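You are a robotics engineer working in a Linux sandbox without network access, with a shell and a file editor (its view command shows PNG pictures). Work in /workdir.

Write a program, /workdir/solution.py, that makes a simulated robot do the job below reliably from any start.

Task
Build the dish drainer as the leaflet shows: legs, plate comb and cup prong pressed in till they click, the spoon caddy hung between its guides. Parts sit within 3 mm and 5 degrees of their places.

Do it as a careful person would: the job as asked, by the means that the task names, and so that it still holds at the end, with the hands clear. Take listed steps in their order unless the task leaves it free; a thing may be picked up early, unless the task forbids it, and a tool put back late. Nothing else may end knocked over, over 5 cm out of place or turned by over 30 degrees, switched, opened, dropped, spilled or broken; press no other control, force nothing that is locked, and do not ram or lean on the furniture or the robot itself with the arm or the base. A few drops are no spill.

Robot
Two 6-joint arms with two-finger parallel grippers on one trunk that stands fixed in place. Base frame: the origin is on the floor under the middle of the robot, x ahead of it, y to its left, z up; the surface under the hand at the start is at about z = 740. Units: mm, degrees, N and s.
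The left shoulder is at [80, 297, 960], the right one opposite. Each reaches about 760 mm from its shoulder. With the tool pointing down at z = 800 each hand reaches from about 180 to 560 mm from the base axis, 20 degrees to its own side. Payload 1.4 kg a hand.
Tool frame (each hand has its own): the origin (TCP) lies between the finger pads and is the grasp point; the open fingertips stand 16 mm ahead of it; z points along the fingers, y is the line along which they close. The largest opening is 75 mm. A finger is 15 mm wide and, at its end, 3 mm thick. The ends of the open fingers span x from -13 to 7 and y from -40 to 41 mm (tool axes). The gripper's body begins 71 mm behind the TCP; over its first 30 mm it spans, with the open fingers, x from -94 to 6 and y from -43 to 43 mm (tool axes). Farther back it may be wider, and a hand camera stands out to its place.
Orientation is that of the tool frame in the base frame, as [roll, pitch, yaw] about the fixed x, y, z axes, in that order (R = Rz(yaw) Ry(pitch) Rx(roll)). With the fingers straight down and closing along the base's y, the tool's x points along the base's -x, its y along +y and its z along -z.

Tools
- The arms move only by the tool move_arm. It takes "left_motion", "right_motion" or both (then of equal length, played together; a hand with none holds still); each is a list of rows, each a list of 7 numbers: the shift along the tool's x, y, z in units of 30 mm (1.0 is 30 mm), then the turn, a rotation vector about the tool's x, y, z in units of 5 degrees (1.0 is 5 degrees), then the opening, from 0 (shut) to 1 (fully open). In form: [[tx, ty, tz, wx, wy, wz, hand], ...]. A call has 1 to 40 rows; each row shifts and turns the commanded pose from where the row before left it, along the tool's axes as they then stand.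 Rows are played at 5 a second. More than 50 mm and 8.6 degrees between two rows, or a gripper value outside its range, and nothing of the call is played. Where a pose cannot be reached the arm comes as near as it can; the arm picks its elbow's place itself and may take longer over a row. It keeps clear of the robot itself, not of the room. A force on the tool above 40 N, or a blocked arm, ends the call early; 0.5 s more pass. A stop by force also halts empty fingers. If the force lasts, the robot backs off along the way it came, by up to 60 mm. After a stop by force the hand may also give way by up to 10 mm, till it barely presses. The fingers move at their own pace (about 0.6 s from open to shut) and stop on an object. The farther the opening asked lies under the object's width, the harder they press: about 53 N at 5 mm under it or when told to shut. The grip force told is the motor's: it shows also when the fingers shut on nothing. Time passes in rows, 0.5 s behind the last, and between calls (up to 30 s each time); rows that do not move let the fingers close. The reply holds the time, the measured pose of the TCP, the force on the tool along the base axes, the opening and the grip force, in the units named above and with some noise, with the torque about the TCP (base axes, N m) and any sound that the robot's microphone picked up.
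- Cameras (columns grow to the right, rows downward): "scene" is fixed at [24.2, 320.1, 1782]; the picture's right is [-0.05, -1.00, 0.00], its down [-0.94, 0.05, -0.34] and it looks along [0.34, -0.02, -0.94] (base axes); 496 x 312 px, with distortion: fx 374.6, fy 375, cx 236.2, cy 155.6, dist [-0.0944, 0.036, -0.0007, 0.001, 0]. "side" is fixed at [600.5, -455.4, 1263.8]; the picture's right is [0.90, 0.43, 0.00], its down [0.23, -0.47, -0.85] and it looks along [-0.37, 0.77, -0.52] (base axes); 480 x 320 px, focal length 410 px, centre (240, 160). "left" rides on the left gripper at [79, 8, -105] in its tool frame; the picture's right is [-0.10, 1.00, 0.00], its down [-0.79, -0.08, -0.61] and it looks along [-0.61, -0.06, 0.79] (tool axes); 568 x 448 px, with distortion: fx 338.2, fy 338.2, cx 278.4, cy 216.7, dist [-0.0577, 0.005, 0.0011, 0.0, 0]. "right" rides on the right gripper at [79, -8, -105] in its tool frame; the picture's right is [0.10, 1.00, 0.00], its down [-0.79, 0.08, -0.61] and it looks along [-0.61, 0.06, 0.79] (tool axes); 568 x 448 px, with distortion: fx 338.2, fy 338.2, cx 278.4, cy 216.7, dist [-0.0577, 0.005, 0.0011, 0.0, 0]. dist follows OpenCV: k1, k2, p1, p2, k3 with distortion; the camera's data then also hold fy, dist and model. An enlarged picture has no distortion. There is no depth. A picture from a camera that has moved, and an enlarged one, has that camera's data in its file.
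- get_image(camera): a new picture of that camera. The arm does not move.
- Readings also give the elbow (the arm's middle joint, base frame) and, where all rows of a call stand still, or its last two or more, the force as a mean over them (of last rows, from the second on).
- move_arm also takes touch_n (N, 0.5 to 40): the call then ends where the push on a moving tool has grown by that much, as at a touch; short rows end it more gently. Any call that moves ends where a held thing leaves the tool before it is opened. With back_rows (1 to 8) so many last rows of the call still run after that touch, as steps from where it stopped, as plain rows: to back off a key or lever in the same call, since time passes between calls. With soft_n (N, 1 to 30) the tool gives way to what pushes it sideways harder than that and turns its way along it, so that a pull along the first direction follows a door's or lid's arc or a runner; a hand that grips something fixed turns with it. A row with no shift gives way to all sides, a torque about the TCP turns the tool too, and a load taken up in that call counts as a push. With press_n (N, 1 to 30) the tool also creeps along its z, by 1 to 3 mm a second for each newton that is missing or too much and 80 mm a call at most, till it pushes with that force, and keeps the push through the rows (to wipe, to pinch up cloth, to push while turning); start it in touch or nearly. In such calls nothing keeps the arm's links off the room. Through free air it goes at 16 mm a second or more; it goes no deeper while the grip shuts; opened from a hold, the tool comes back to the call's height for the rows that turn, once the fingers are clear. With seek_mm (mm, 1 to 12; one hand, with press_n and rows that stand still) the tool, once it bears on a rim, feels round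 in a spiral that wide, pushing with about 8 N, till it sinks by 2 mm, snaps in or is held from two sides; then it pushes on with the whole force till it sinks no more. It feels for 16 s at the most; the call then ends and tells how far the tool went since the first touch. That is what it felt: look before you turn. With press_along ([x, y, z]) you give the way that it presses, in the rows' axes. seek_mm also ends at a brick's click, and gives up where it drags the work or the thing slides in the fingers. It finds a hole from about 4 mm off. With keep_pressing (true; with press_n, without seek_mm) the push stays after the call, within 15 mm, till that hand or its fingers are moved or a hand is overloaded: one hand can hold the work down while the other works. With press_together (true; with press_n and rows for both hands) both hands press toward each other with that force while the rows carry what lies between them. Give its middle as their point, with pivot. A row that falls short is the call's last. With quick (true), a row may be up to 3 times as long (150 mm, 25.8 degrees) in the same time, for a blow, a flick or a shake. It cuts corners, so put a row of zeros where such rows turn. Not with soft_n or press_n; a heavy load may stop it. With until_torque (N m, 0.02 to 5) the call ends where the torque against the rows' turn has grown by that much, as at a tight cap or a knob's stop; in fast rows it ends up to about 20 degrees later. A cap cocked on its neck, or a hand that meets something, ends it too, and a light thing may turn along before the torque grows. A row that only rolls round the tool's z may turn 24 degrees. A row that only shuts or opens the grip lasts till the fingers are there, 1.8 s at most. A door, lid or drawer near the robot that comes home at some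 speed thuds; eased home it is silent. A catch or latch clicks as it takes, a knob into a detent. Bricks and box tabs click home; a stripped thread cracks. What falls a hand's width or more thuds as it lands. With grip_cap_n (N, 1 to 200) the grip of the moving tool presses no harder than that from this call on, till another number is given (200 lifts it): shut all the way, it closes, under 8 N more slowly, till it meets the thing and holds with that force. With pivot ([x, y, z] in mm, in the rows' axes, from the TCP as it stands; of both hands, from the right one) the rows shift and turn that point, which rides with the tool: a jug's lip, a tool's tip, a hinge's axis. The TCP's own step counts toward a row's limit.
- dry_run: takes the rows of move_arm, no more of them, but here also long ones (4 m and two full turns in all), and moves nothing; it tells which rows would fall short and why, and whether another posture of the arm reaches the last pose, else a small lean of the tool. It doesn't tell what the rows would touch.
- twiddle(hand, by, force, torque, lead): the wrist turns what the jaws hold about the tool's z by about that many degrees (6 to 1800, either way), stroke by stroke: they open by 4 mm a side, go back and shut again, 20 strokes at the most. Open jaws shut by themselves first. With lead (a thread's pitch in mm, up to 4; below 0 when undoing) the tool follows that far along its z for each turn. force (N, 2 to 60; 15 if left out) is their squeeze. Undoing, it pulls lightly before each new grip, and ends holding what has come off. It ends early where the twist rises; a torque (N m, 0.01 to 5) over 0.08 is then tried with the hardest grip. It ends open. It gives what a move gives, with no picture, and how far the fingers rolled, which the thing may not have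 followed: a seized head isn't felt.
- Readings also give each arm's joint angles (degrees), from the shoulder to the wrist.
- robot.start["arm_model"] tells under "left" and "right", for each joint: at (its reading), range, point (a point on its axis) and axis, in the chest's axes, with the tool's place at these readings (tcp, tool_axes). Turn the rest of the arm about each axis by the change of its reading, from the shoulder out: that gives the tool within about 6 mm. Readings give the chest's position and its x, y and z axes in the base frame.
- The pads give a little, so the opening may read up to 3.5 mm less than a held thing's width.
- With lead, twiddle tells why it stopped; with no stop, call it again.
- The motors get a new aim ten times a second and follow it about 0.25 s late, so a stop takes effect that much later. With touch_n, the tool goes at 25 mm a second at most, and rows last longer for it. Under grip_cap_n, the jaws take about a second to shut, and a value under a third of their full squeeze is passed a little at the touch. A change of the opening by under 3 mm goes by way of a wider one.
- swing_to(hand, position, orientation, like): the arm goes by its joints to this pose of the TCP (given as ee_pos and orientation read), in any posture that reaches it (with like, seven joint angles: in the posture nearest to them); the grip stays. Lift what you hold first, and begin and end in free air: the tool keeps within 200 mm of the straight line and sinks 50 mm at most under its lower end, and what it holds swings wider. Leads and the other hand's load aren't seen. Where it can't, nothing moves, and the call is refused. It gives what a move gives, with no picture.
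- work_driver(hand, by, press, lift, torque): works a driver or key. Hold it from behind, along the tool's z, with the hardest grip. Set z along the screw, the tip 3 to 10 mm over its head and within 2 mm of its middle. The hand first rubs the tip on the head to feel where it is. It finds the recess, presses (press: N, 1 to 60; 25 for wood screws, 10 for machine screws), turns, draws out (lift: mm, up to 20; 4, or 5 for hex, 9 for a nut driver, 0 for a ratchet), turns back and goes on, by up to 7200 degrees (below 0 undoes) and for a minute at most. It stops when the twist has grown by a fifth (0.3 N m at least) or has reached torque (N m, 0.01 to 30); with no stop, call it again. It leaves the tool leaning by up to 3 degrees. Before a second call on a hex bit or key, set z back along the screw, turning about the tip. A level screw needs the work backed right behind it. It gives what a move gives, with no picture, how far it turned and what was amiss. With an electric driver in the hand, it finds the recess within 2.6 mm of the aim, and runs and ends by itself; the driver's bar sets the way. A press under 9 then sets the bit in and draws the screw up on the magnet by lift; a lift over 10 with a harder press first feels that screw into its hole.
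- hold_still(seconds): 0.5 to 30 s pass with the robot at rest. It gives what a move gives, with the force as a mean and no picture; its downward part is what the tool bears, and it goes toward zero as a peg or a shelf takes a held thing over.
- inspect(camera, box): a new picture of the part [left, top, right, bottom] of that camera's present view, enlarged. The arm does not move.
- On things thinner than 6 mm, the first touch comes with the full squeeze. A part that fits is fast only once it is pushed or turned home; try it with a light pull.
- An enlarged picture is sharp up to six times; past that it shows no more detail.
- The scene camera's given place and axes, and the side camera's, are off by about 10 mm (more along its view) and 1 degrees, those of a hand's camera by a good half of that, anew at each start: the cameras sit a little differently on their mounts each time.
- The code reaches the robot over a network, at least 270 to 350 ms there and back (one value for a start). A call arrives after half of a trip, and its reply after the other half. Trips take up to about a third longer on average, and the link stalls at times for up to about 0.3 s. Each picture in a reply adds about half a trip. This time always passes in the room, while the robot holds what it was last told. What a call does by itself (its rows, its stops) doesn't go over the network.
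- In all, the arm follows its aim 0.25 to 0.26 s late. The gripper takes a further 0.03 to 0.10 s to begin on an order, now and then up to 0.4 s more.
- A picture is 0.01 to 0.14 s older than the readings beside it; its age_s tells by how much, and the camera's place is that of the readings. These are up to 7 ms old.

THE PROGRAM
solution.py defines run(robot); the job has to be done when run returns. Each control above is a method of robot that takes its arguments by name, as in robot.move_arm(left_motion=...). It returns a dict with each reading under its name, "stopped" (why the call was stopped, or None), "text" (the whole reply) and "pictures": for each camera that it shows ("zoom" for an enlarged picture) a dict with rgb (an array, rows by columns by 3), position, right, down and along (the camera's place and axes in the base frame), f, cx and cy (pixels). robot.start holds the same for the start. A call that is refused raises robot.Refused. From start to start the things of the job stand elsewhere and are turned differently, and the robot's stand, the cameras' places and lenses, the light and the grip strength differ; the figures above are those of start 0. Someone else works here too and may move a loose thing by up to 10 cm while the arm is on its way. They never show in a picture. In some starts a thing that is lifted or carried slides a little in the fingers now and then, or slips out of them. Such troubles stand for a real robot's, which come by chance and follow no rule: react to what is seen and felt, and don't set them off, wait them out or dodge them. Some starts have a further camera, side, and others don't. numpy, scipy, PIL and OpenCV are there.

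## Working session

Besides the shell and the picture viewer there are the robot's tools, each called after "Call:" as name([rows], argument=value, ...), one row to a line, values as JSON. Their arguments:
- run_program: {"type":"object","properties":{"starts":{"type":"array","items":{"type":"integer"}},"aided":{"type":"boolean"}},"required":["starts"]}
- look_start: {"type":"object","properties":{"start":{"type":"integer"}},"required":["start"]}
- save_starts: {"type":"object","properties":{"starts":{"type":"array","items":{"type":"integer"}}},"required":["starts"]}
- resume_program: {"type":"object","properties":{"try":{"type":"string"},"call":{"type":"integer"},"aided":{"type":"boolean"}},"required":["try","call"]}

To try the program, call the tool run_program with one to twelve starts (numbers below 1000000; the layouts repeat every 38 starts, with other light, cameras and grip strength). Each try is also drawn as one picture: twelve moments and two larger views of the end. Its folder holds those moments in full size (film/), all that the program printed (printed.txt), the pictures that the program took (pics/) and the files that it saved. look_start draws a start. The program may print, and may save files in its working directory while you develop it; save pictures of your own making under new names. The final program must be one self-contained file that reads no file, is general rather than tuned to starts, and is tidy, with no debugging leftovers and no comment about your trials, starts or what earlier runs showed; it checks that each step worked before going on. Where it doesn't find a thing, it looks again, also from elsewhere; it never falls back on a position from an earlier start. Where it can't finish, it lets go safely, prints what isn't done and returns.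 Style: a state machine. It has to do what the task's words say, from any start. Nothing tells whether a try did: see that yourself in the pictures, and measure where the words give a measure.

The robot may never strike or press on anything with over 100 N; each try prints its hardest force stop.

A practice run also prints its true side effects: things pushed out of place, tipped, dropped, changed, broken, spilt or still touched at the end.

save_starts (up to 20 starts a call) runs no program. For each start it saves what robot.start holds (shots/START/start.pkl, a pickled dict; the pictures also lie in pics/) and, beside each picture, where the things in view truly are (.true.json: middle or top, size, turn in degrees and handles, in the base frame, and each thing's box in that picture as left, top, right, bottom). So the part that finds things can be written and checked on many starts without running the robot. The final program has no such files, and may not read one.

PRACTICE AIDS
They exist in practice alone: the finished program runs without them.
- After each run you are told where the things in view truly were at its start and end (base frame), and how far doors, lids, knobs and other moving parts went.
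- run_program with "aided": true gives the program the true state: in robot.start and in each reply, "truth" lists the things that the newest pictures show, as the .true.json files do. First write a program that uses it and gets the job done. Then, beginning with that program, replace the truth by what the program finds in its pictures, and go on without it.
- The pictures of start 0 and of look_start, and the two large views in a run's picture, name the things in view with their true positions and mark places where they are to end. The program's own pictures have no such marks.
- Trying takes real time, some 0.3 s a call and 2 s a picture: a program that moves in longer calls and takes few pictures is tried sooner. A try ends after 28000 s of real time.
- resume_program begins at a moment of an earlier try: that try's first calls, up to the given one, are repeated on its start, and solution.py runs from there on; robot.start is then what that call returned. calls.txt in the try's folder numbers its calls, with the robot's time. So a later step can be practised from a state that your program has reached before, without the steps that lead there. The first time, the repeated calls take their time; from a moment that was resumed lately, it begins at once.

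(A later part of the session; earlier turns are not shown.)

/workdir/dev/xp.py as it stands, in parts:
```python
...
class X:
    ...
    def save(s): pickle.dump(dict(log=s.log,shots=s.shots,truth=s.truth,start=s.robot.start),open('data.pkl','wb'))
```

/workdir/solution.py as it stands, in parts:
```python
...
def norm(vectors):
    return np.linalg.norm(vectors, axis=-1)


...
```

Call:
run_program(starts=[212,213,214,215,216,217,218,219,220,221,222,223])

```text
start 212: the program ran to its end; ended at 1028 s after 965 calls; force stops 0; side effects: none; picture: runs/035_start212/film.png
truly, at the start (base frame, mm): drainer drip pan middle [371.0, 229.0, 751.0], turned 168.0 degrees; drainer basket middle [367.0, 569.0, 772.0], turned 157.0 degrees; spoon caddy middle [374.0, -227.0, 782.0], turned -36.0 degrees; drainer leg middle [314.0, -101.0, 784.0], turned 95.0 degrees; drainer leg middle [319.0, -161.0, 784.0], turned 95.0 degrees; drainer leg middle [374.0, -96.0, 784.0], turned 95.0 degrees; drainer leg middle [379.0, -156.0, 784.0], turned 95.0 degrees; plate comb middle [466.0, -123.0, 771.0], turned -85.0 degrees; cup prong middle [483.0, -224.0, 787.0], turned -121.0 degrees; yellow parts tray middle [400.0, -174.0, 750.0], turned -85.0 degrees
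truly, at the end (base frame, mm): drainer drip pan middle [371.0, 232.0, 751.0], turned 168.0 degrees; drainer basket middle [371.0, 232.0, 844.0], turned 168.0 degrees; spoon caddy middle [336.0, 353.0, 835.0], turned 168.0 degrees; drainer leg middle [498.0, 277.0, 787.0], turned 153.0 degrees; drainer leg middle [469.0, 139.0, 787.0], turned 123.0 degrees; drainer leg middle [273.0, 324.0, 787.0], turned 108.0 degrees; drainer leg middle [244.0, 187.0, 787.0], turned 137.0 degrees; plate comb middle [420.0, 221.0, 844.0], turned -12.0 degrees; cup prong middle [298.0, 247.0, 860.0], turned -72.0 degrees
The dish drainer is built.

start 213: the program ran to its end; ended at 1032 s after 949 calls; force stops 0; side effects: none; picture: runs/035_start213/film.png
truly, at the start (base frame, mm): drainer drip pan middle [436.0, 112.0, 751.0], turned -21.0 degrees; drainer basket middle [403.0, 429.0, 772.0], turned 157.0 degrees; spoon caddy middle [411.0, -239.0, 782.0], turned 90.0 degrees; drainer leg middle [375.0, -103.0, 784.0], turned 88.0 degrees; drainer leg middle [372.0, -163.0, 784.0], turned 88.0 degrees; drainer leg middle [435.0, -106.0, 784.0], turned 88.0 degrees; drainer leg middle [432.0, -165.0, 784.0], turned 88.0 degrees; plate comb middle [523.0, -144.0, 771.0], turned -92.0 degrees; cup prong middle [518.0, -264.0, 787.0], turned 88.0 degrees; yellow parts tray middle [451.0, -186.0, 750.0], turned -92.0 degrees
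truly, at the end (base frame, mm): drainer drip pan middle [436.0, 112.0, 751.0], turned -21.0 degrees; drainer basket middle [436.0, 112.0, 844.0], turned 159.0 degrees; spoon caddy middle [420.0, 237.0, 835.0], turned 159.0 degrees; drainer leg middle [568.0, 137.0, 787.0], turned 115.0 degrees; drainer leg middle [519.0, 6.0, 787.0], turned 98.0 degrees; drainer leg middle [353.0, 218.0, 787.0], turned 99.0 degrees; drainer leg middle [304.0, 87.0, 787.0], turned 99.0 degrees; plate comb middle [482.0, 94.0, 844.0], turned -21.0 degrees; cup prong middle [365.0, 138.0, 860.0], turned 129.0 degrees
The dish drainer is built.

start 214: the program ran to its end; ended at 1014 s after 1041 calls; force stops 0; side effects: none; picture: runs/035_start214/film.png
truly, at the start (base frame, mm): drainer drip pan middle [510.0, 93.0, 751.0], turned -1.0 degrees; drainer basket middle [512.0, 410.0, 772.0], turned 114.0 degrees; spoon caddy middle [519.0, -292.0, 782.0], turned 101.0 degrees; drainer leg middle [481.0, -155.0, 784.0], turned 91.0 degrees; drainer leg middle [483.0, -215.0, 784.0], turned 91.0 degrees; drainer leg middle [541.0, -153.0, 784.0], turned 91.0 degrees; drainer leg middle [543.0, -213.0, 784.0], turned 91.0 degrees; plate comb middle [632.0, -186.0, 771.0], turned -89.0 degrees; cup prong middle [635.0, -306.0, 787.0], turned 91.0 degrees; yellow parts tray middle [563.0, -233.0, 750.0], turned -89.0 degrees
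truly, at the end (base frame, mm): drainer drip pan middle [520.0, 98.0, 751.0], turned 0.0 degrees; drainer basket middle [520.0, 99.0, 844.0], turned 0.0 degrees; spoon caddy middle [581.0, -12.0, 835.0], turned 0.0 degrees; drainer leg middle [635.0, 169.0, 787.0], turned 120.0 degrees; drainer leg middle [405.0, 168.0, 787.0], turned 121.0 degrees; drainer leg middle [635.0, 29.0, 787.0], turned 106.0 degrees; drainer leg middle [405.0, 28.0, 787.0], turned 120.0 degrees; plate comb middle [470.0, 98.0, 844.0], turned 1.0 degrees; cup prong middle [595.0, 99.0, 860.0], turned 169.0 degrees
The dish drainer is built.

start 215: the program ran to its end; ended at 933 s after 934 calls; force stops 0; side effects: none; picture: runs/035_start215/film.png
truly, at the start (base frame, mm): drainer drip pan middle [520.0, 324.0, 751.0], turned 74.0 degrees; drainer basket middle [500.0, 632.0, 772.0], turned -7.0 degrees; spoon caddy middle [468.0, -174.0, 782.0], turned -24.0 degrees; drainer leg middle [447.0, -21.0, 784.0], turned 91.0 degrees; drainer leg middle [449.0, -81.0, 784.0], turned 91.0 degrees; drainer leg middle [507.0, -20.0, 784.0], turned 91.0 degrees; drainer leg middle [509.0, -80.0, 784.0], turned 91.0 degrees; plate comb middle [598.0, -54.0, 771.0], turned -89.0 degrees; cup prong middle [600.0, -173.0, 787.0], turned 91.0 degrees; yellow parts tray middle [529.0, -100.0, 750.0], turned -89.0 degrees
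truly, at the end (base frame, mm): drainer drip pan middle [521.0, 325.0, 751.0], turned 74.0 degrees; drainer basket middle [521.0, 325.0, 844.0], turned -106.0 degrees; spoon caddy middle [397.0, 298.0, 835.0], turned -106.0 degrees; drainer leg middle [620.0, 416.0, 787.0], turned 149.0 degrees; drainer leg middle [486.0, 455.0, 787.0], turned 148.0 degrees; drainer leg middle [555.0, 195.0, 787.0], turned 104.0 degrees; drainer leg middle [421.0, 235.0, 787.0], turned 118.0 degrees; plate comb middle [535.0, 373.0, 844.0], turned -106.0 degrees; cup prong middle [500.0, 253.0, 860.0], turned 150.0 degrees
The dish drainer is built.

start 216: the program ran to its end; ended at 907 s after 812 calls; force stops 0; side effects: none; picture: runs/035_start216/film.png
truly, at the start (base frame, mm): drainer drip pan middle [408.0, 247.0, 751.0], turned 74.0 degrees; drainer basket middle [450.0, 616.0, 772.0], turned -42.0 degrees; spoon caddy middle [405.0, -222.0, 782.0], turned -89.0 degrees; drainer leg middle [368.0, -72.0, 784.0], turned 91.0 degrees; drainer leg middle [369.0, -132.0, 784.0], turned 91.0 degrees; drainer leg middle [428.0, -71.0, 784.0], turned 91.0 degrees; drainer leg middle [429.0, -131.0, 784.0], turned 91.0 degrees; plate comb middle [521.0, -85.0, 771.0], turned -72.0 degrees; cup prong middle [509.0, -209.0, 787.0], turned 163.0 degrees; yellow parts tray middle [449.0, -151.0, 750.0], turned -89.0 degrees; drainer leaflet middle [699.0, 219.0, 873.0], turned -89.0 degrees
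truly, at the end (base frame, mm): drainer drip pan middle [407.0, 247.0, 751.0], turned 74.0 degrees; drainer basket middle [408.0, 247.0, 844.0], turned -106.0 degrees; spoon caddy middle [285.0, 221.0, 835.0], turned -106.0 degrees; drainer leg middle [506.0, 338.0, 787.0], turned 149.0 degrees; drainer leg middle [443.0, 117.0, 787.0], turned 118.0 degrees; drainer leg middle [372.0, 377.0, 787.0], turned 149.0 degrees; drainer leg middle [309.0, 156.0, 787.0], turned 135.0 degrees; plate comb middle [422.0, 296.0, 844.0], turned 74.0 degrees; cup prong middle [387.0, 175.0, 860.0], turned 180.0 degrees
The dish drainer is built.

start 217: the program ran to its end; ended at 1040 s after 1000 calls; force stops 0; side effects: none; picture: runs/035_start217/film.png
truly, at the start (base frame, mm): drainer drip pan middle [538.0, 300.0, 751.0], turned 168.0 degrees; drainer basket middle [548.0, 655.0, 772.0], turned -114.0 degrees; spoon caddy middle [519.0, -202.0, 782.0], turned -71.0 degrees; drainer leg middle [438.0, -71.0, 784.0], turned 109.0 degrees; drainer leg middle [457.0, -128.0, 784.0], turned 109.0 degrees; drainer leg middle [495.0, -52.0, 784.0], turned 109.0 degrees; drainer leg middle [514.0, -109.0, 784.0], turned 109.0 degrees; plate comb middle [603.0, -68.0, 771.0], turned -72.0 degrees; cup prong middle [630.0, -170.0, 787.0], turned 109.0 degrees; yellow parts tray middle [540.0, -121.0, 750.0], turned -71.0 degrees
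truly, at the end (base frame, mm): drainer drip pan middle [549.0, 301.0, 751.0], turned 169.0 degrees; drainer basket middle [549.0, 301.0, 844.0], turned 169.0 degrees; spoon caddy middle [513.0, 421.0, 835.0], turned 169.0 degrees; drainer leg middle [676.0, 347.0, 787.0], turned 153.0 degrees; drainer leg middle [648.0, 210.0, 787.0], turned 138.0 degrees; drainer leg middle [450.0, 392.0, 787.0], turned 169.0 degrees; drainer leg middle [423.0, 255.0, 787.0], turned 138.0 degrees; plate comb middle [599.0, 291.0, 844.0], turned -11.0 degrees; cup prong middle [476.0, 315.0, 860.0], turned 173.0 degrees
The dish drainer is built.

start 218: the program ran to its end; ended at 968 s after 898 calls; force stops 0; side effects: none; picture: runs/035_start218/film.png
truly, at the start (base frame, mm): drainer drip pan middle [412.0, 170.0, 751.0], turned 78.0 degrees; drainer basket middle [632.0, 499.0, 772.0], turned -77.0 degrees; spoon caddy middle [460.0, -258.0, 782.0], turned -83.0 degrees; drainer leg middle [407.0, -114.0, 784.0], turned 97.0 degrees; drainer leg middle [415.0, -173.0, 784.0], turned 97.0 degrees; drainer leg middle [467.0, -106.0, 784.0], turned 97.0 degrees; drainer leg middle [475.0, -166.0, 784.0], turned 97.0 degrees; plate comb middle [561.0, -130.0, 771.0], turned -83.0 degrees; cup prong middle [576.0, -249.0, 787.0], turned 97.0 degrees; yellow parts tray middle [497.0, -183.0, 750.0], turned -83.0 degrees
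truly, at the end (base frame, mm): drainer drip pan middle [416.0, 171.0, 751.0], turned 77.0 degrees; drainer basket middle [416.0, 171.0, 844.0], turned -102.0 degrees; spoon caddy middle [295.0, 136.0, 835.0], turned -102.0 degrees; drainer leg middle [509.0, 268.0, 787.0], turned 137.0 degrees; drainer leg middle [460.0, 44.0, 787.0], turned 108.0 degrees; drainer leg middle [373.0, 299.0, 787.0], turned 107.0 degrees; drainer leg middle [323.0, 74.0, 787.0], turned 138.0 degrees; plate comb middle [427.0, 220.0, 844.0], turned 78.0 degrees; cup prong middle [400.0, 98.0, 860.0], turned 146.0 degrees
approach: the comb is not where it was
The dish drainer is built.

start 219: the program ran to its end; ended at 1112 s after 906 calls; force stops 0; side effects: none; picture: runs/035_start219/film.png
truly, at the start (base frame, mm): drainer drip pan middle [459.0, 144.0, 751.0], turned 167.0 degrees; drainer basket middle [491.0, 529.0, 772.0], turned 40.0 degrees; spoon caddy middle [473.0, -225.0, 782.0], turned -90.0 degrees; drainer leg middle [438.0, -76.0, 784.0], turned 90.0 degrees; drainer leg middle [438.0, -136.0, 784.0], turned 90.0 degrees; drainer leg middle [498.0, -75.0, 784.0], turned 90.0 degrees; drainer leg middle [498.0, -135.0, 784.0], turned 90.0 degrees; plate comb middle [591.0, -95.0, 771.0], turned 71.0 degrees; cup prong middle [576.0, -235.0, 787.0], turned 35.0 degrees; yellow parts tray middle [518.0, -155.0, 750.0], turned -90.0 degrees
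truly, at the end (base frame, mm): drainer drip pan middle [463.0, 144.0, 751.0], turned 168.0 degrees; drainer basket middle [463.0, 144.0, 844.0], turned -12.0 degrees; spoon caddy middle [498.0, 23.0, 835.0], turned -12.0 degrees; drainer leg middle [590.0, 189.0, 787.0], turned 123.0 degrees; drainer leg middle [365.0, 236.0, 787.0], turned 94.0 degrees; drainer leg middle [561.0, 52.0, 787.0], turned 108.0 degrees; drainer leg middle [336.0, 99.0, 787.0], turned 124.0 degrees; plate comb middle [414.0, 155.0, 844.0], turned 168.0 degrees; cup prong middle [537.0, 129.0, 860.0], turned 53.0 degrees
The dish drainer is built.

start 220: the program ran to its end; ended at 996 s after 936 calls; force stops 0; side effects: none; picture: runs/035_start220/film.png
truly, at the start (base frame, mm): drainer drip pan middle [426.0, 273.0, 751.0], turned -16.0 degrees; drainer basket middle [553.0, 616.0, 772.0], turned 75.0 degrees; spoon caddy middle [388.0, -211.0, 782.0], turned -170.0 degrees; drainer leg middle [360.0, -68.0, 784.0], turned 90.0 degrees; drainer leg middle [361.0, -128.0, 784.0], turned 90.0 degrees; drainer leg middle [420.0, -67.0, 784.0], turned 90.0 degrees; drainer leg middle [421.0, -127.0, 784.0], turned 90.0 degrees; plate comb middle [509.0, -89.0, 771.0], turned 79.0 degrees; cup prong middle [511.0, -222.0, 787.0], turned 90.0 degrees; yellow parts tray middle [441.0, -147.0, 750.0], turned -90.0 degrees
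truly, at the end (base frame, mm): drainer drip pan middle [426.0, 276.0, 751.0], turned -17.0 degrees; drainer basket middle [426.0, 276.0, 844.0], turned -16.0 degrees; spoon caddy middle [452.0, 153.0, 835.0], turned -16.0 degrees; drainer leg middle [557.0, 310.0, 787.0], turned 148.0 degrees; drainer leg middle [517.0, 176.0, 787.0], turned 133.0 degrees; drainer leg middle [336.0, 376.0, 787.0], turned 178.0 degrees; drainer leg middle [296.0, 242.0, 787.0], turned 118.0 degrees; plate comb middle [378.0, 291.0, 844.0], turned 164.0 degrees; cup prong middle [498.0, 255.0, 860.0], turned -166.0 degrees
The dish drainer is built.

start 221: the program ran to its end; ended at 977 s after 972 calls; force stops 0; side effects: none; picture: runs/035_start221/film.png
truly, at the start (base frame, mm): drainer drip pan middle [530.0, 116.0, 751.0], turned -9.0 degrees; drainer basket middle [564.0, 521.0, 772.0], turned 52.0 degrees; spoon caddy middle [500.0, -236.0, 782.0], turned -163.0 degrees; drainer leg middle [469.0, -85.0, 784.0], turned 84.0 degrees; drainer leg middle [462.0, -144.0, 784.0], turned 84.0 degrees; drainer leg middle [528.0, -91.0, 784.0], turned 84.0 degrees; drainer leg middle [522.0, -151.0, 784.0], turned 84.0 degrees; plate comb middle [614.0, -136.0, 771.0], turned -96.0 degrees; cup prong middle [600.0, -255.0, 787.0], turned 84.0 degrees; yellow parts tray middle [539.0, -173.0, 750.0], turned -96.0 degrees
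truly, at the end (base frame, mm): drainer drip pan middle [539.0, 116.0, 751.0], turned -9.0 degrees; drainer basket middle [539.0, 117.0, 844.0], turned -9.0 degrees; spoon caddy middle [582.0, -3.0, 835.0], turned -9.0 degrees; drainer leg middle [663.0, 167.0, 787.0], turned 111.0 degrees; drainer leg middle [641.0, 29.0, 787.0], turned 111.0 degrees; drainer leg middle [436.0, 203.0, 787.0], turned 127.0 degrees; drainer leg middle [414.0, 65.0, 787.0], turned 126.0 degrees; plate comb middle [490.0, 124.0, 844.0], turned -9.0 degrees; cup prong middle [613.0, 105.0, 860.0], turned 134.0 degrees
truly, parts that move: cake box right front ear turns from 90 (shut) to 0 (open) degrees: -0 at the start, -0 to -0 on the way, -0 at the end; cake box right side turns from 90 (shut) to 0 (open) degrees: -0 at the start, -0 to -0 on the way, -0 at the end; cake box inner wall turns from 90 (shut) to 0 (open) degrees: -0 at the start, -0 to -0 on the way, -0 at the end; cake box front wall turns from 90 (shut) to 0 (open) degrees: -0 at the start, -0 to -0 on the way, -0 at the end; cake box back wall turns from 90 (shut) to 0 (open) degrees: 0 at the start, 0 to 0 on the way, 0 at the end
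The dish drainer is built.

start 222: the program ran to its end; ended at 991 s after 939 calls; force stops 0; side effects: none; picture: runs/035_start222/film.png
truly, at the start (base frame, mm): drainer drip pan middle [413.0, 199.0, 751.0], turned -4.0 degrees; drainer basket middle [461.0, 563.0, 772.0], turned -170.0 degrees; spoon caddy middle [389.0, -206.0, 782.0], turned -93.0 degrees; drainer leg middle [363.0, -54.0, 784.0], turned 87.0 degrees; drainer leg middle [359.0, -114.0, 784.0], turned 87.0 degrees; drainer leg middle [423.0, -58.0, 784.0], turned 87.0 degrees; drainer leg middle [419.0, -118.0, 784.0], turned 87.0 degrees; plate comb middle [511.0, -98.0, 771.0], turned -93.0 degrees; cup prong middle [504.0, -217.0, 787.0], turned 87.0 degrees; yellow parts tray middle [438.0, -139.0, 750.0], turned -93.0 degrees
truly, at the end (base frame, mm): drainer drip pan middle [414.0, 200.0, 751.0], turned -4.0 degrees; drainer basket middle [414.0, 200.0, 844.0], turned 176.0 degrees; spoon caddy middle [362.0, 315.0, 835.0], turned 176.0 degrees; drainer leg middle [534.0, 262.0, 787.0], turned 116.0 degrees; drainer leg middle [524.0, 122.0, 787.0], turned 116.0 degrees; drainer leg middle [304.0, 278.0, 787.0], turned 70.0 degrees; drainer leg middle [294.0, 138.0, 787.0], turned 115.0 degrees; plate comb middle [464.0, 197.0, 844.0], turned -4.0 degrees; cup prong middle [340.0, 205.0, 861.0], turned 112.0 degrees
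The dish drainer is built.

start 223: the program ran to its end; ended at 930 s after 878 calls; force stops 0; side effects: none; picture: runs/035_start223/film.png
truly, at the start (base frame, mm): drainer drip pan middle [452.0, 183.0, 751.0], turned 168.0 degrees; drainer basket middle [449.0, 598.0, 772.0], turned -118.0 degrees; spoon caddy middle [416.0, -211.0, 782.0], turned -80.0 degrees; drainer leg middle [356.0, -69.0, 784.0], turned 100.0 degrees; drainer leg middle [366.0, -128.0, 784.0], turned 100.0 degrees; drainer leg middle [415.0, -58.0, 784.0], turned 100.0 degrees; drainer leg middle [426.0, -117.0, 784.0], turned 100.0 degrees; plate comb middle [520.0, -73.0, 771.0], turned 93.0 degrees; cup prong middle [531.0, -195.0, 787.0], turned 100.0 degrees; yellow parts tray middle [449.0, -134.0, 750.0], turned -80.0 degrees
truly, at the end (base frame, mm): drainer drip pan middle [452.0, 184.0, 751.0], turned 168.0 degrees; drainer basket middle [452.0, 184.0, 844.0], turned 168.0 degrees; spoon caddy middle [416.0, 305.0, 835.0], turned 168.0 degrees; drainer leg middle [579.0, 229.0, 787.0], turned 138.0 degrees; drainer leg middle [550.0, 92.0, 787.0], turned 123.0 degrees; drainer leg middle [353.0, 276.0, 787.0], turned 138.0 degrees; drainer leg middle [325.0, 139.0, 787.0], turned 138.0 degrees; plate comb middle [501.0, 174.0, 844.0], turned -12.0 degrees; cup prong middle [379.0, 199.0, 860.0], turned 104.0 degrees
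The dish drainer is built.
```

```bash
cd /workdir; cmp solution.py dev/final_035.py && echo same; ls runs | grep ^035; ls runs/035_start218; cat dev/fin.py | head -80
```

```text
same
035_start212
035_start213
035_start214
035_start215
035_start216
035_start217
035_start218
035_start219
035_start220
035_start221
035_start222
035_start223
calls.txt
film
film.png
pics
printed.txt
solution.py
"""fin.py RUNGLOB: end-state errors from the last truths of aided runs"""
import pickle,glob,sys,numpy as np
np.set_printoptions(precision=1,suppress=True,linewidth=200)
def R(a): a=np.radians(a);return np.array([[np.cos(a),-np.sin(a),0],[np.sin(a),np.cos(a),0],[0,0,1]])
def judge(T):
    """T: list of (name, centre, yaw)"""
    g=lambda n:[(np.array(c,float),y) for m,c,y in T if m.endswith(n)]
    (p,py),(b,by)=g('pan')[0],g('basket')[0];w=lambda a,m:(a+m/2)%m-m/2
    out={'legs':max(np.linalg.norm(abs((c-p)@R(py))-(115,70,36)) for c,_ in g('leg')),'n':len(g('leg'))}
    out['basket']=(np.linalg.norm(b-p-(0,0,93)),w(by-py,180))
    for n,o,m in (('comb',(-50,0,0.3),180),('prong',(75,0,16.4),1e-6),('caddy',(60,-111.3,-9),360)):
        c,y=g(n)[0];d=(c-b)@R(by)-o;out[n]=(np.linalg.norm(d),w(y-by,m))
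        if n=='caddy': out['cd']=d
    return ' '.join('%s %s'%(k,np.round(v,1)) for k,v in out.items())
if __name__=='__main__':
  for d in sorted(glob.glob('/workdir/runs/'+sys.argv[1])):
    L=pickle.load(open(d+'/rec.pkl','rb'))['log'];last={}
    for _,_,r in L:
        if isinstance(r,dict) and r.get('truth'):
            for n in {t['name'] for t in r['truth']}: last[n]=[(t['name'],t['centre'],t['yaw']) for t in r['truth'] if t['name']==n]
    print(d[-8:],judge(sum(last.values(),[])))
```

```bash
cd /workdir; for d in runs/035_*; do echo "== $d"; cat $d/printed.txt; done
```

```text
== runs/035_start212
The dish drainer is built.
== runs/035_start213
The dish drainer is built.
== runs/035_start214
The dish drainer is built.
== runs/035_start215
The dish drainer is built.
== runs/035_start216
The dish drainer is built.
== runs/035_start217
The dish drainer is built.
== runs/035_start218
approach: the comb is not where it was
The dish drainer is built.
== runs/035_start219
The dish drainer is built.
== runs/035_start220
The dish drainer is built.
== runs/035_start221
The dish drainer is built.
== runs/035_start222
The dish drainer is built.
== runs/035_start223
The dish drainer is built.
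```

```bash
cd /workdir; python - <<'E'
import numpy as np
D={212:((371,232,168),(336,353)),213:((436,112,159),(420,237)),214:((520,99,0),(581,-12)),215:((521,325,-106),(397,298)),216:((408,247,-106),(285,221)),217:((549,301,169),(513,421)),218:((416,171,-102),(295,136)),219:((463,144,-12),(498,23)),220:((426,276,-16),(452,153)),221:((539,117,-9),(582,-3)),222:((414,200,176),(362,315)),223:((452,184,168),(416,305))}
for s,((x,y,a),c) in D.items():
    a=np.radians(a);R=np.array([[np.cos(a),-np.sin(a)],[np.sin(a),np.cos(a)]])
    d=(np.array(c)-(x,y))@R-(60,-111.3)
    print(s,d.round(1),round(np.linalg.norm(d),1))
E
for d in runs/035_*; do cmp $d/solution.py solution.py; done; grep -n -i "open(\|pickle\|truth\|start [0-9]\|\.save\|imwrite" solution.py | head; sed -n 1,40p solution.py
```

```text
212 [-0.6  0.2] 0.6
213 [-0.3  0.3] 0.4
214 [1.  0.3] 1.0
215 [ 0.1 -0.5] 0.5
216 [-1.1  0.2] 1.1
217 [-1.8  0.4] 1.8
218 [-0.6  0.2] 0.6
219 [-0.6  0.2] 0.6
220 [-1.1  0.2] 1.1
221 [ 1.2 -0.5] 1.3
222 [-0.1  0.2] 0.2
223 [0.4 0.4] 0.6
"""Builds the dish drainer: legs into the pan, basket onto the legs, then plate comb, cup prong and spoon caddy.

Things are found by colour and located by fitting their edges in the pictures. One Kalman filter holds their poses
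together with the errors of the arms and cameras. The state machine at the end of the file does the job.
Units: mm, degrees, N. A pose is a 4x4 matrix; a "move" is a shift and a rotation vector, six numbers.
"""
import itertools
from collections import Counter, namedtuple
from contextlib import suppress
from functools import lru_cache
from operator import itemgetter

import cv2
import numpy as np
from scipy import ndimage
from scipy.linalg import block_diag
from scipy.spatial import ConvexHull
from scipy.spatial.transform import Rotation

TABLE = 740.0
AREA = np.array([[150, -560], [1000, 900]])     # the corners of the ground on which things are sought


# ---------------------------------------------------------------------------------------------------------- poses

def rot(axis, degrees):
    """A turn about a coordinate axis (0, 1 or 2)."""
    c, s = np.cos(np.radians(degrees)), np.sin(np.radians(degrees))
    i, j = (axis + 1) % 3, (axis + 2) % 3
    pose = np.eye(4)
    pose[i, i], pose[i, j], pose[j, i], pose[j, j] = c, -s, s, c
    return pose


def shift(x=0.0, y=0.0, z=0.0):
    pose = np.eye(4)
    pose[:3, 3] = x, y, z
    return pose
```

View /workdir/runs/035_start218/film.png

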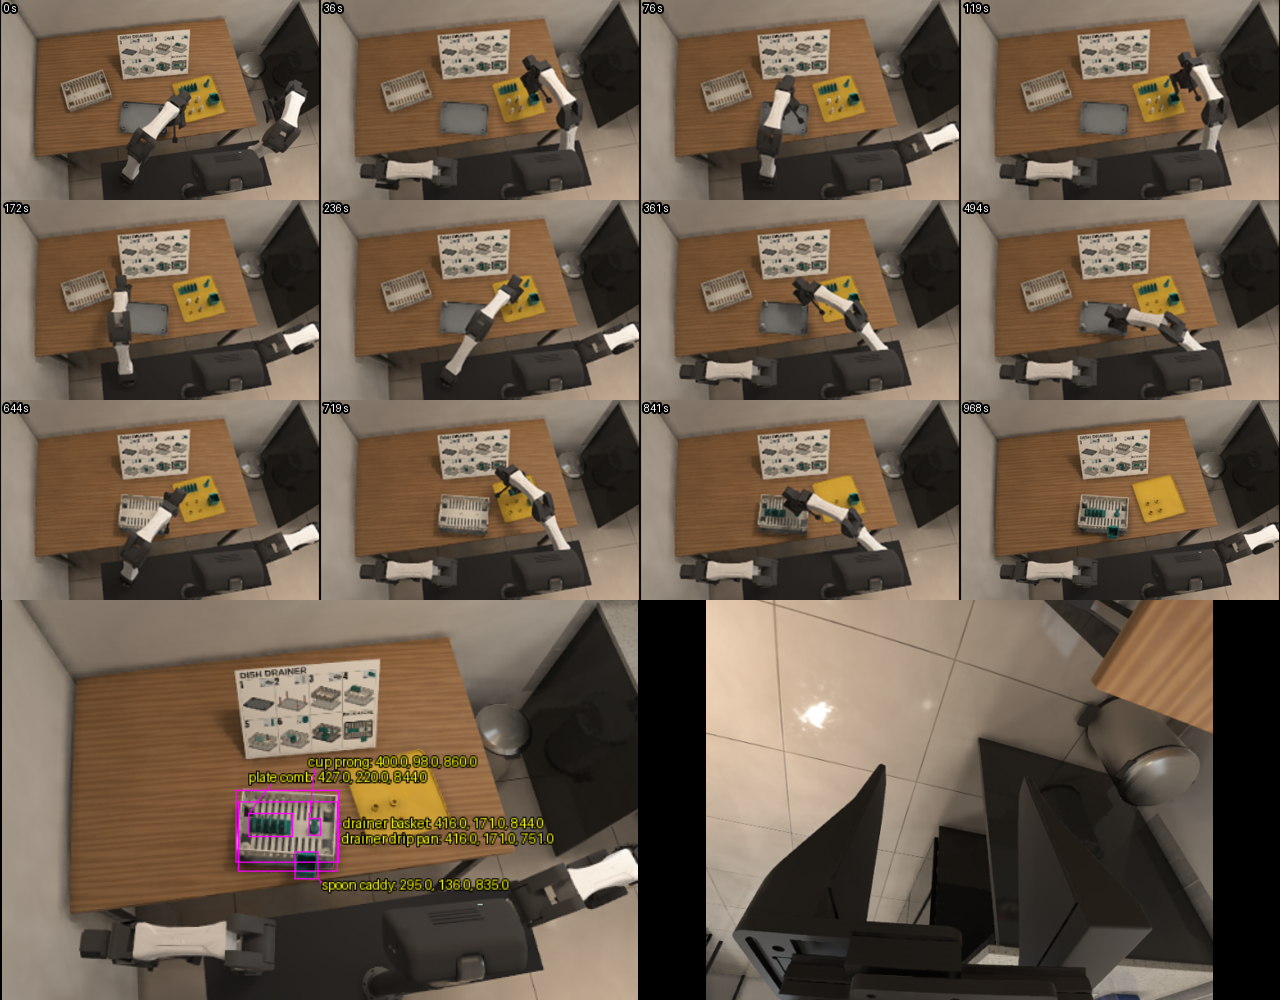

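View /workdir/runs/035_start215/film.png

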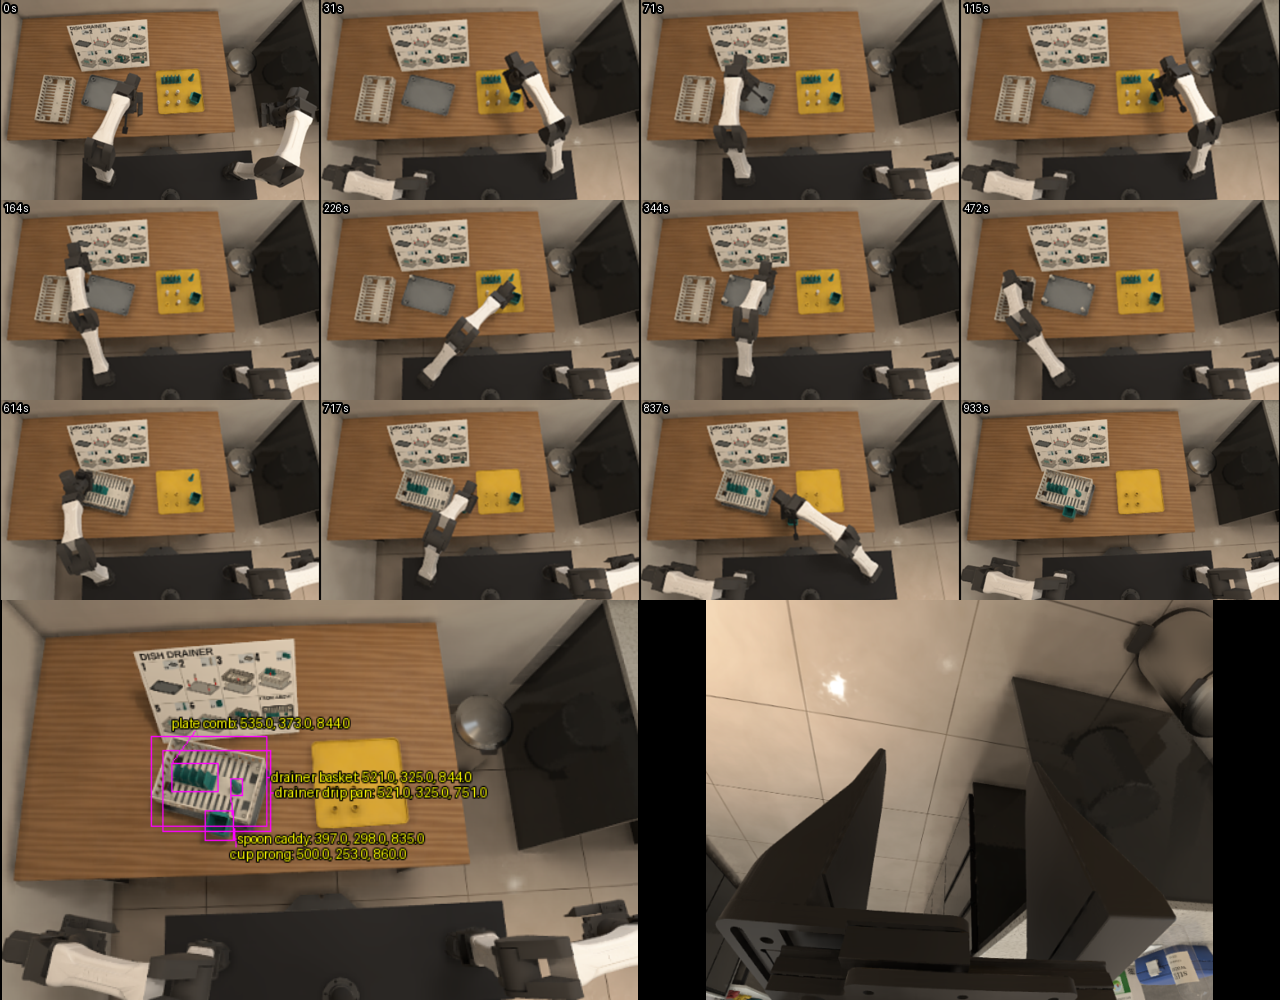

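```bash
cd /workdir; python - <<'E'
from PIL import Image, ImageDraw
S=[212,213,214,216,217,219,220,221,222,223]
for k,grp in enumerate((S[:6],S[6:])):
    W=Image.new('RGB',(1280,400*((len(grp)+1)//2)))
    for i,s in enumerate(grp):
        im=Image.open(f'runs/035_start{s}/film.png').convert('RGB').crop((0,600,640,1000))
        ImageDraw.Draw(im).text((6,6),str(s),fill=(255,0,0))
        W.paste(im,(640*(i%2),400*(i//2)))
    W.save(f'dev/ends035_{k}.png')
E
```

```text
(no output)
```

View /workdir/dev/ends035_0.png

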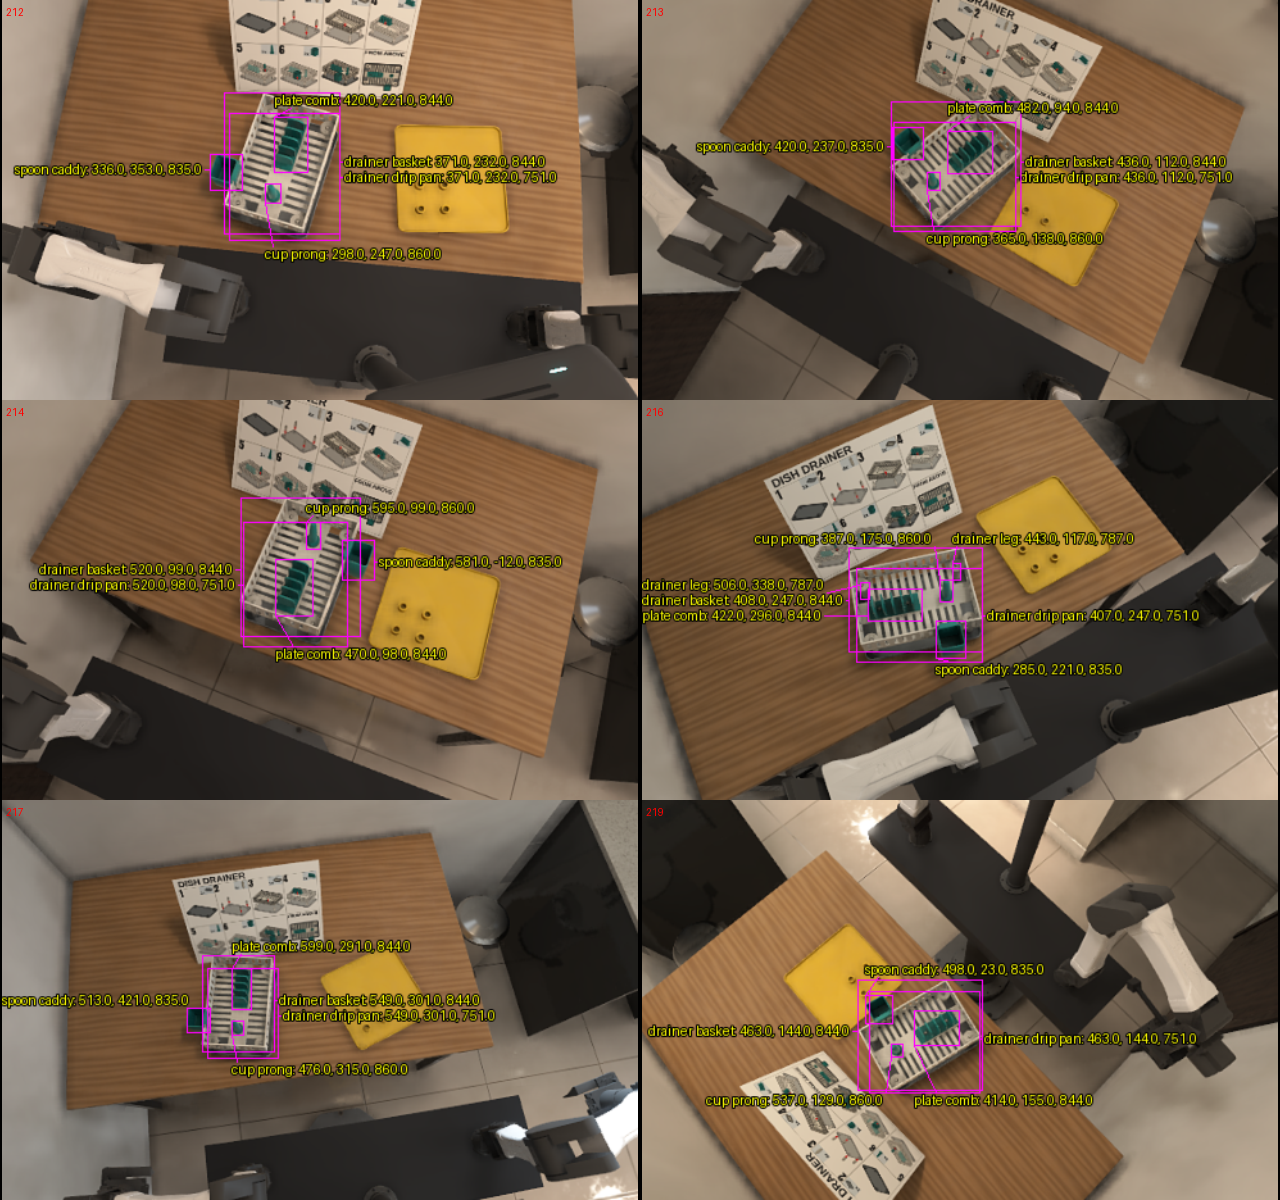

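View /workdir/dev/ends035_1.png

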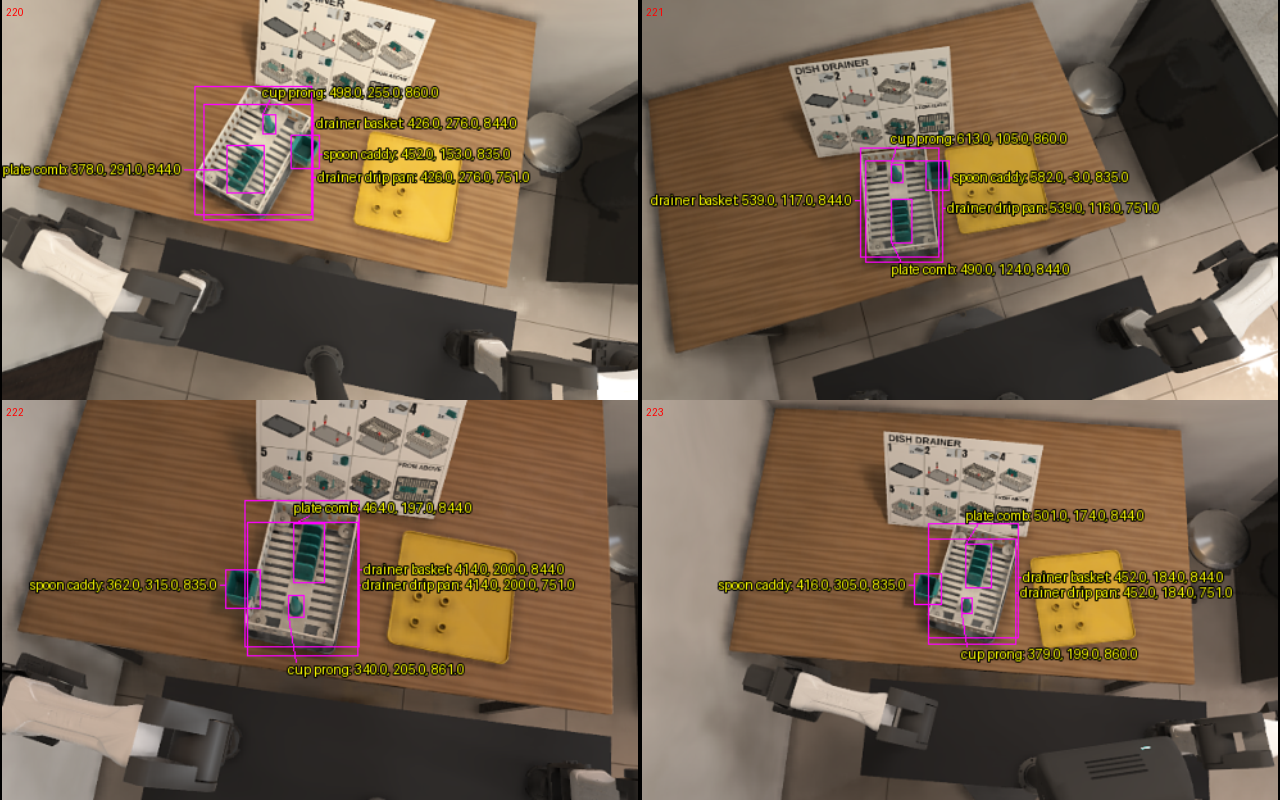

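```bash
cd /workdir; python - <<'E'
import numpy as np
D={212:((371,232,168),(420,221),(298,247)),213:((436,112,159),(482,94),(365,138)),214:((520,99,0),(470,98),(595,99)),215:((521,325,-106),(535,373),(500,253)),216:((408,247,-106),(422,296),(387,175)),217:((549,301,169),(599,291),(476,315)),218:((416,171,-102),(427,220),(400,98)),219:((463,144,-12),(414,155),(537,129)),220:((426,276,-16),(378,291),(498,255)),221:((539,117,-9),(490,124),(613,105)),222:((414,200,176),(464,197),(340,205)),223:((452,184,168),(501,174),(379,199))}
for s,((x,y,a),c,p) in D.items():
    a=np.radians(a);R=np.array([[np.cos(a),-np.sin(a)],[np.sin(a),np.cos(a)]])
    e=lambda q,o:round(np.linalg.norm((np.array(q)-(x,y))@R-o),1)
    print(s,'comb',e(c,(-50,0)),'prong',e(p,(75,0)))
E
head -5 runs/035_start218/calls.txt; for d in runs/035_*; do echo $d clicks $(grep -ci click $d/calls.txt) thuds $(grep -ci thud $d/calls.txt) left $(grep -ci "slip\|leaves\|left the" $d/calls.txt); done; grep -n -i "click" solution.py
```

```text
212 comb 0.6 prong 0.7
213 comb 0.7 prong 1.3
214 comb 1.0 prong 0.0
215 comb 0.2 prong 0.3
216 comb 1.0 prong 0.3
217 comb 1.0 prong 0.7
218 comb 0.6 prong 0.5
219 comb 0.6 prong 0.9
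220 comb 1.2 prong 0.3
221 comb 0.9 prong 0.3
222 comb 0.5 prong 0.8
223 comb 0.4 prong 0.7
1 1.1 s dry_run
2 5.5 s move_arm
3 6.0 s dry_run
4 12.2 s move_arm
5 12.5 s get_image
runs/035_start212 clicks 0 thuds 0 left 0
runs/035_start213 clicks 0 thuds 0 left 0
runs/035_start214 clicks 0 thuds 0 left 0
runs/035_start215 clicks 0 thuds 0 left 0
runs/035_start216 clicks 0 thuds 0 left 0
runs/035_start217 clicks 0 thuds 0 left 0
runs/035_start218 clicks 0 thuds 0 left 0
runs/035_start219 clicks 0 thuds 0 left 0
runs/035_start220 clicks 0 thuds 0 left 0
runs/035_start221 clicks 0 thuds 0 left 0
runs/035_start222 clicks 0 thuds 0 left 0
runs/035_start223 clicks 0 thuds 0 left 0
485:Fitting = namedtuple('Fitting', 'gates entered feet clicks wall', defaults=(False, np.zeros(2)))
1156:            thing.holder() or thing.fitted and FITTINGS[thing.name].clicks or thing is self.pan and self.basket.fitted)]
1418:        cramped = FITTINGS[self.part.name].clicks and sum(trunk_gap(arm.hand, joints + force * bend, grasp.opening) < 0
1748:        if self.plan.final and self.fitting().clicks and norm(arm.miss(self.tool_at(0), self.feet())).max() < 7:
1807:            if self.clicked() or self.height() < fitting.entered:
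1808:                return self.press if fitting.clicks and self.plan.final else self.release
1814:        """Presses harder and harder till the part has clicked and is home."""
1820:            if self.clicked():
1827:        """With no click heard, a light pull tells: a part that is fast stays down or takes its support along."""
1836:            raise Setback(f'the {part.name} does not click')
1843:        fast = self.fitting().clicks and (plan.final or self.clicked())
1860:        if self.holding() and self.clicked():
1939:    def clicked(self):
1940:        return 'snap' in self.arm.sounds or 'click' in self.arm.sounds
```

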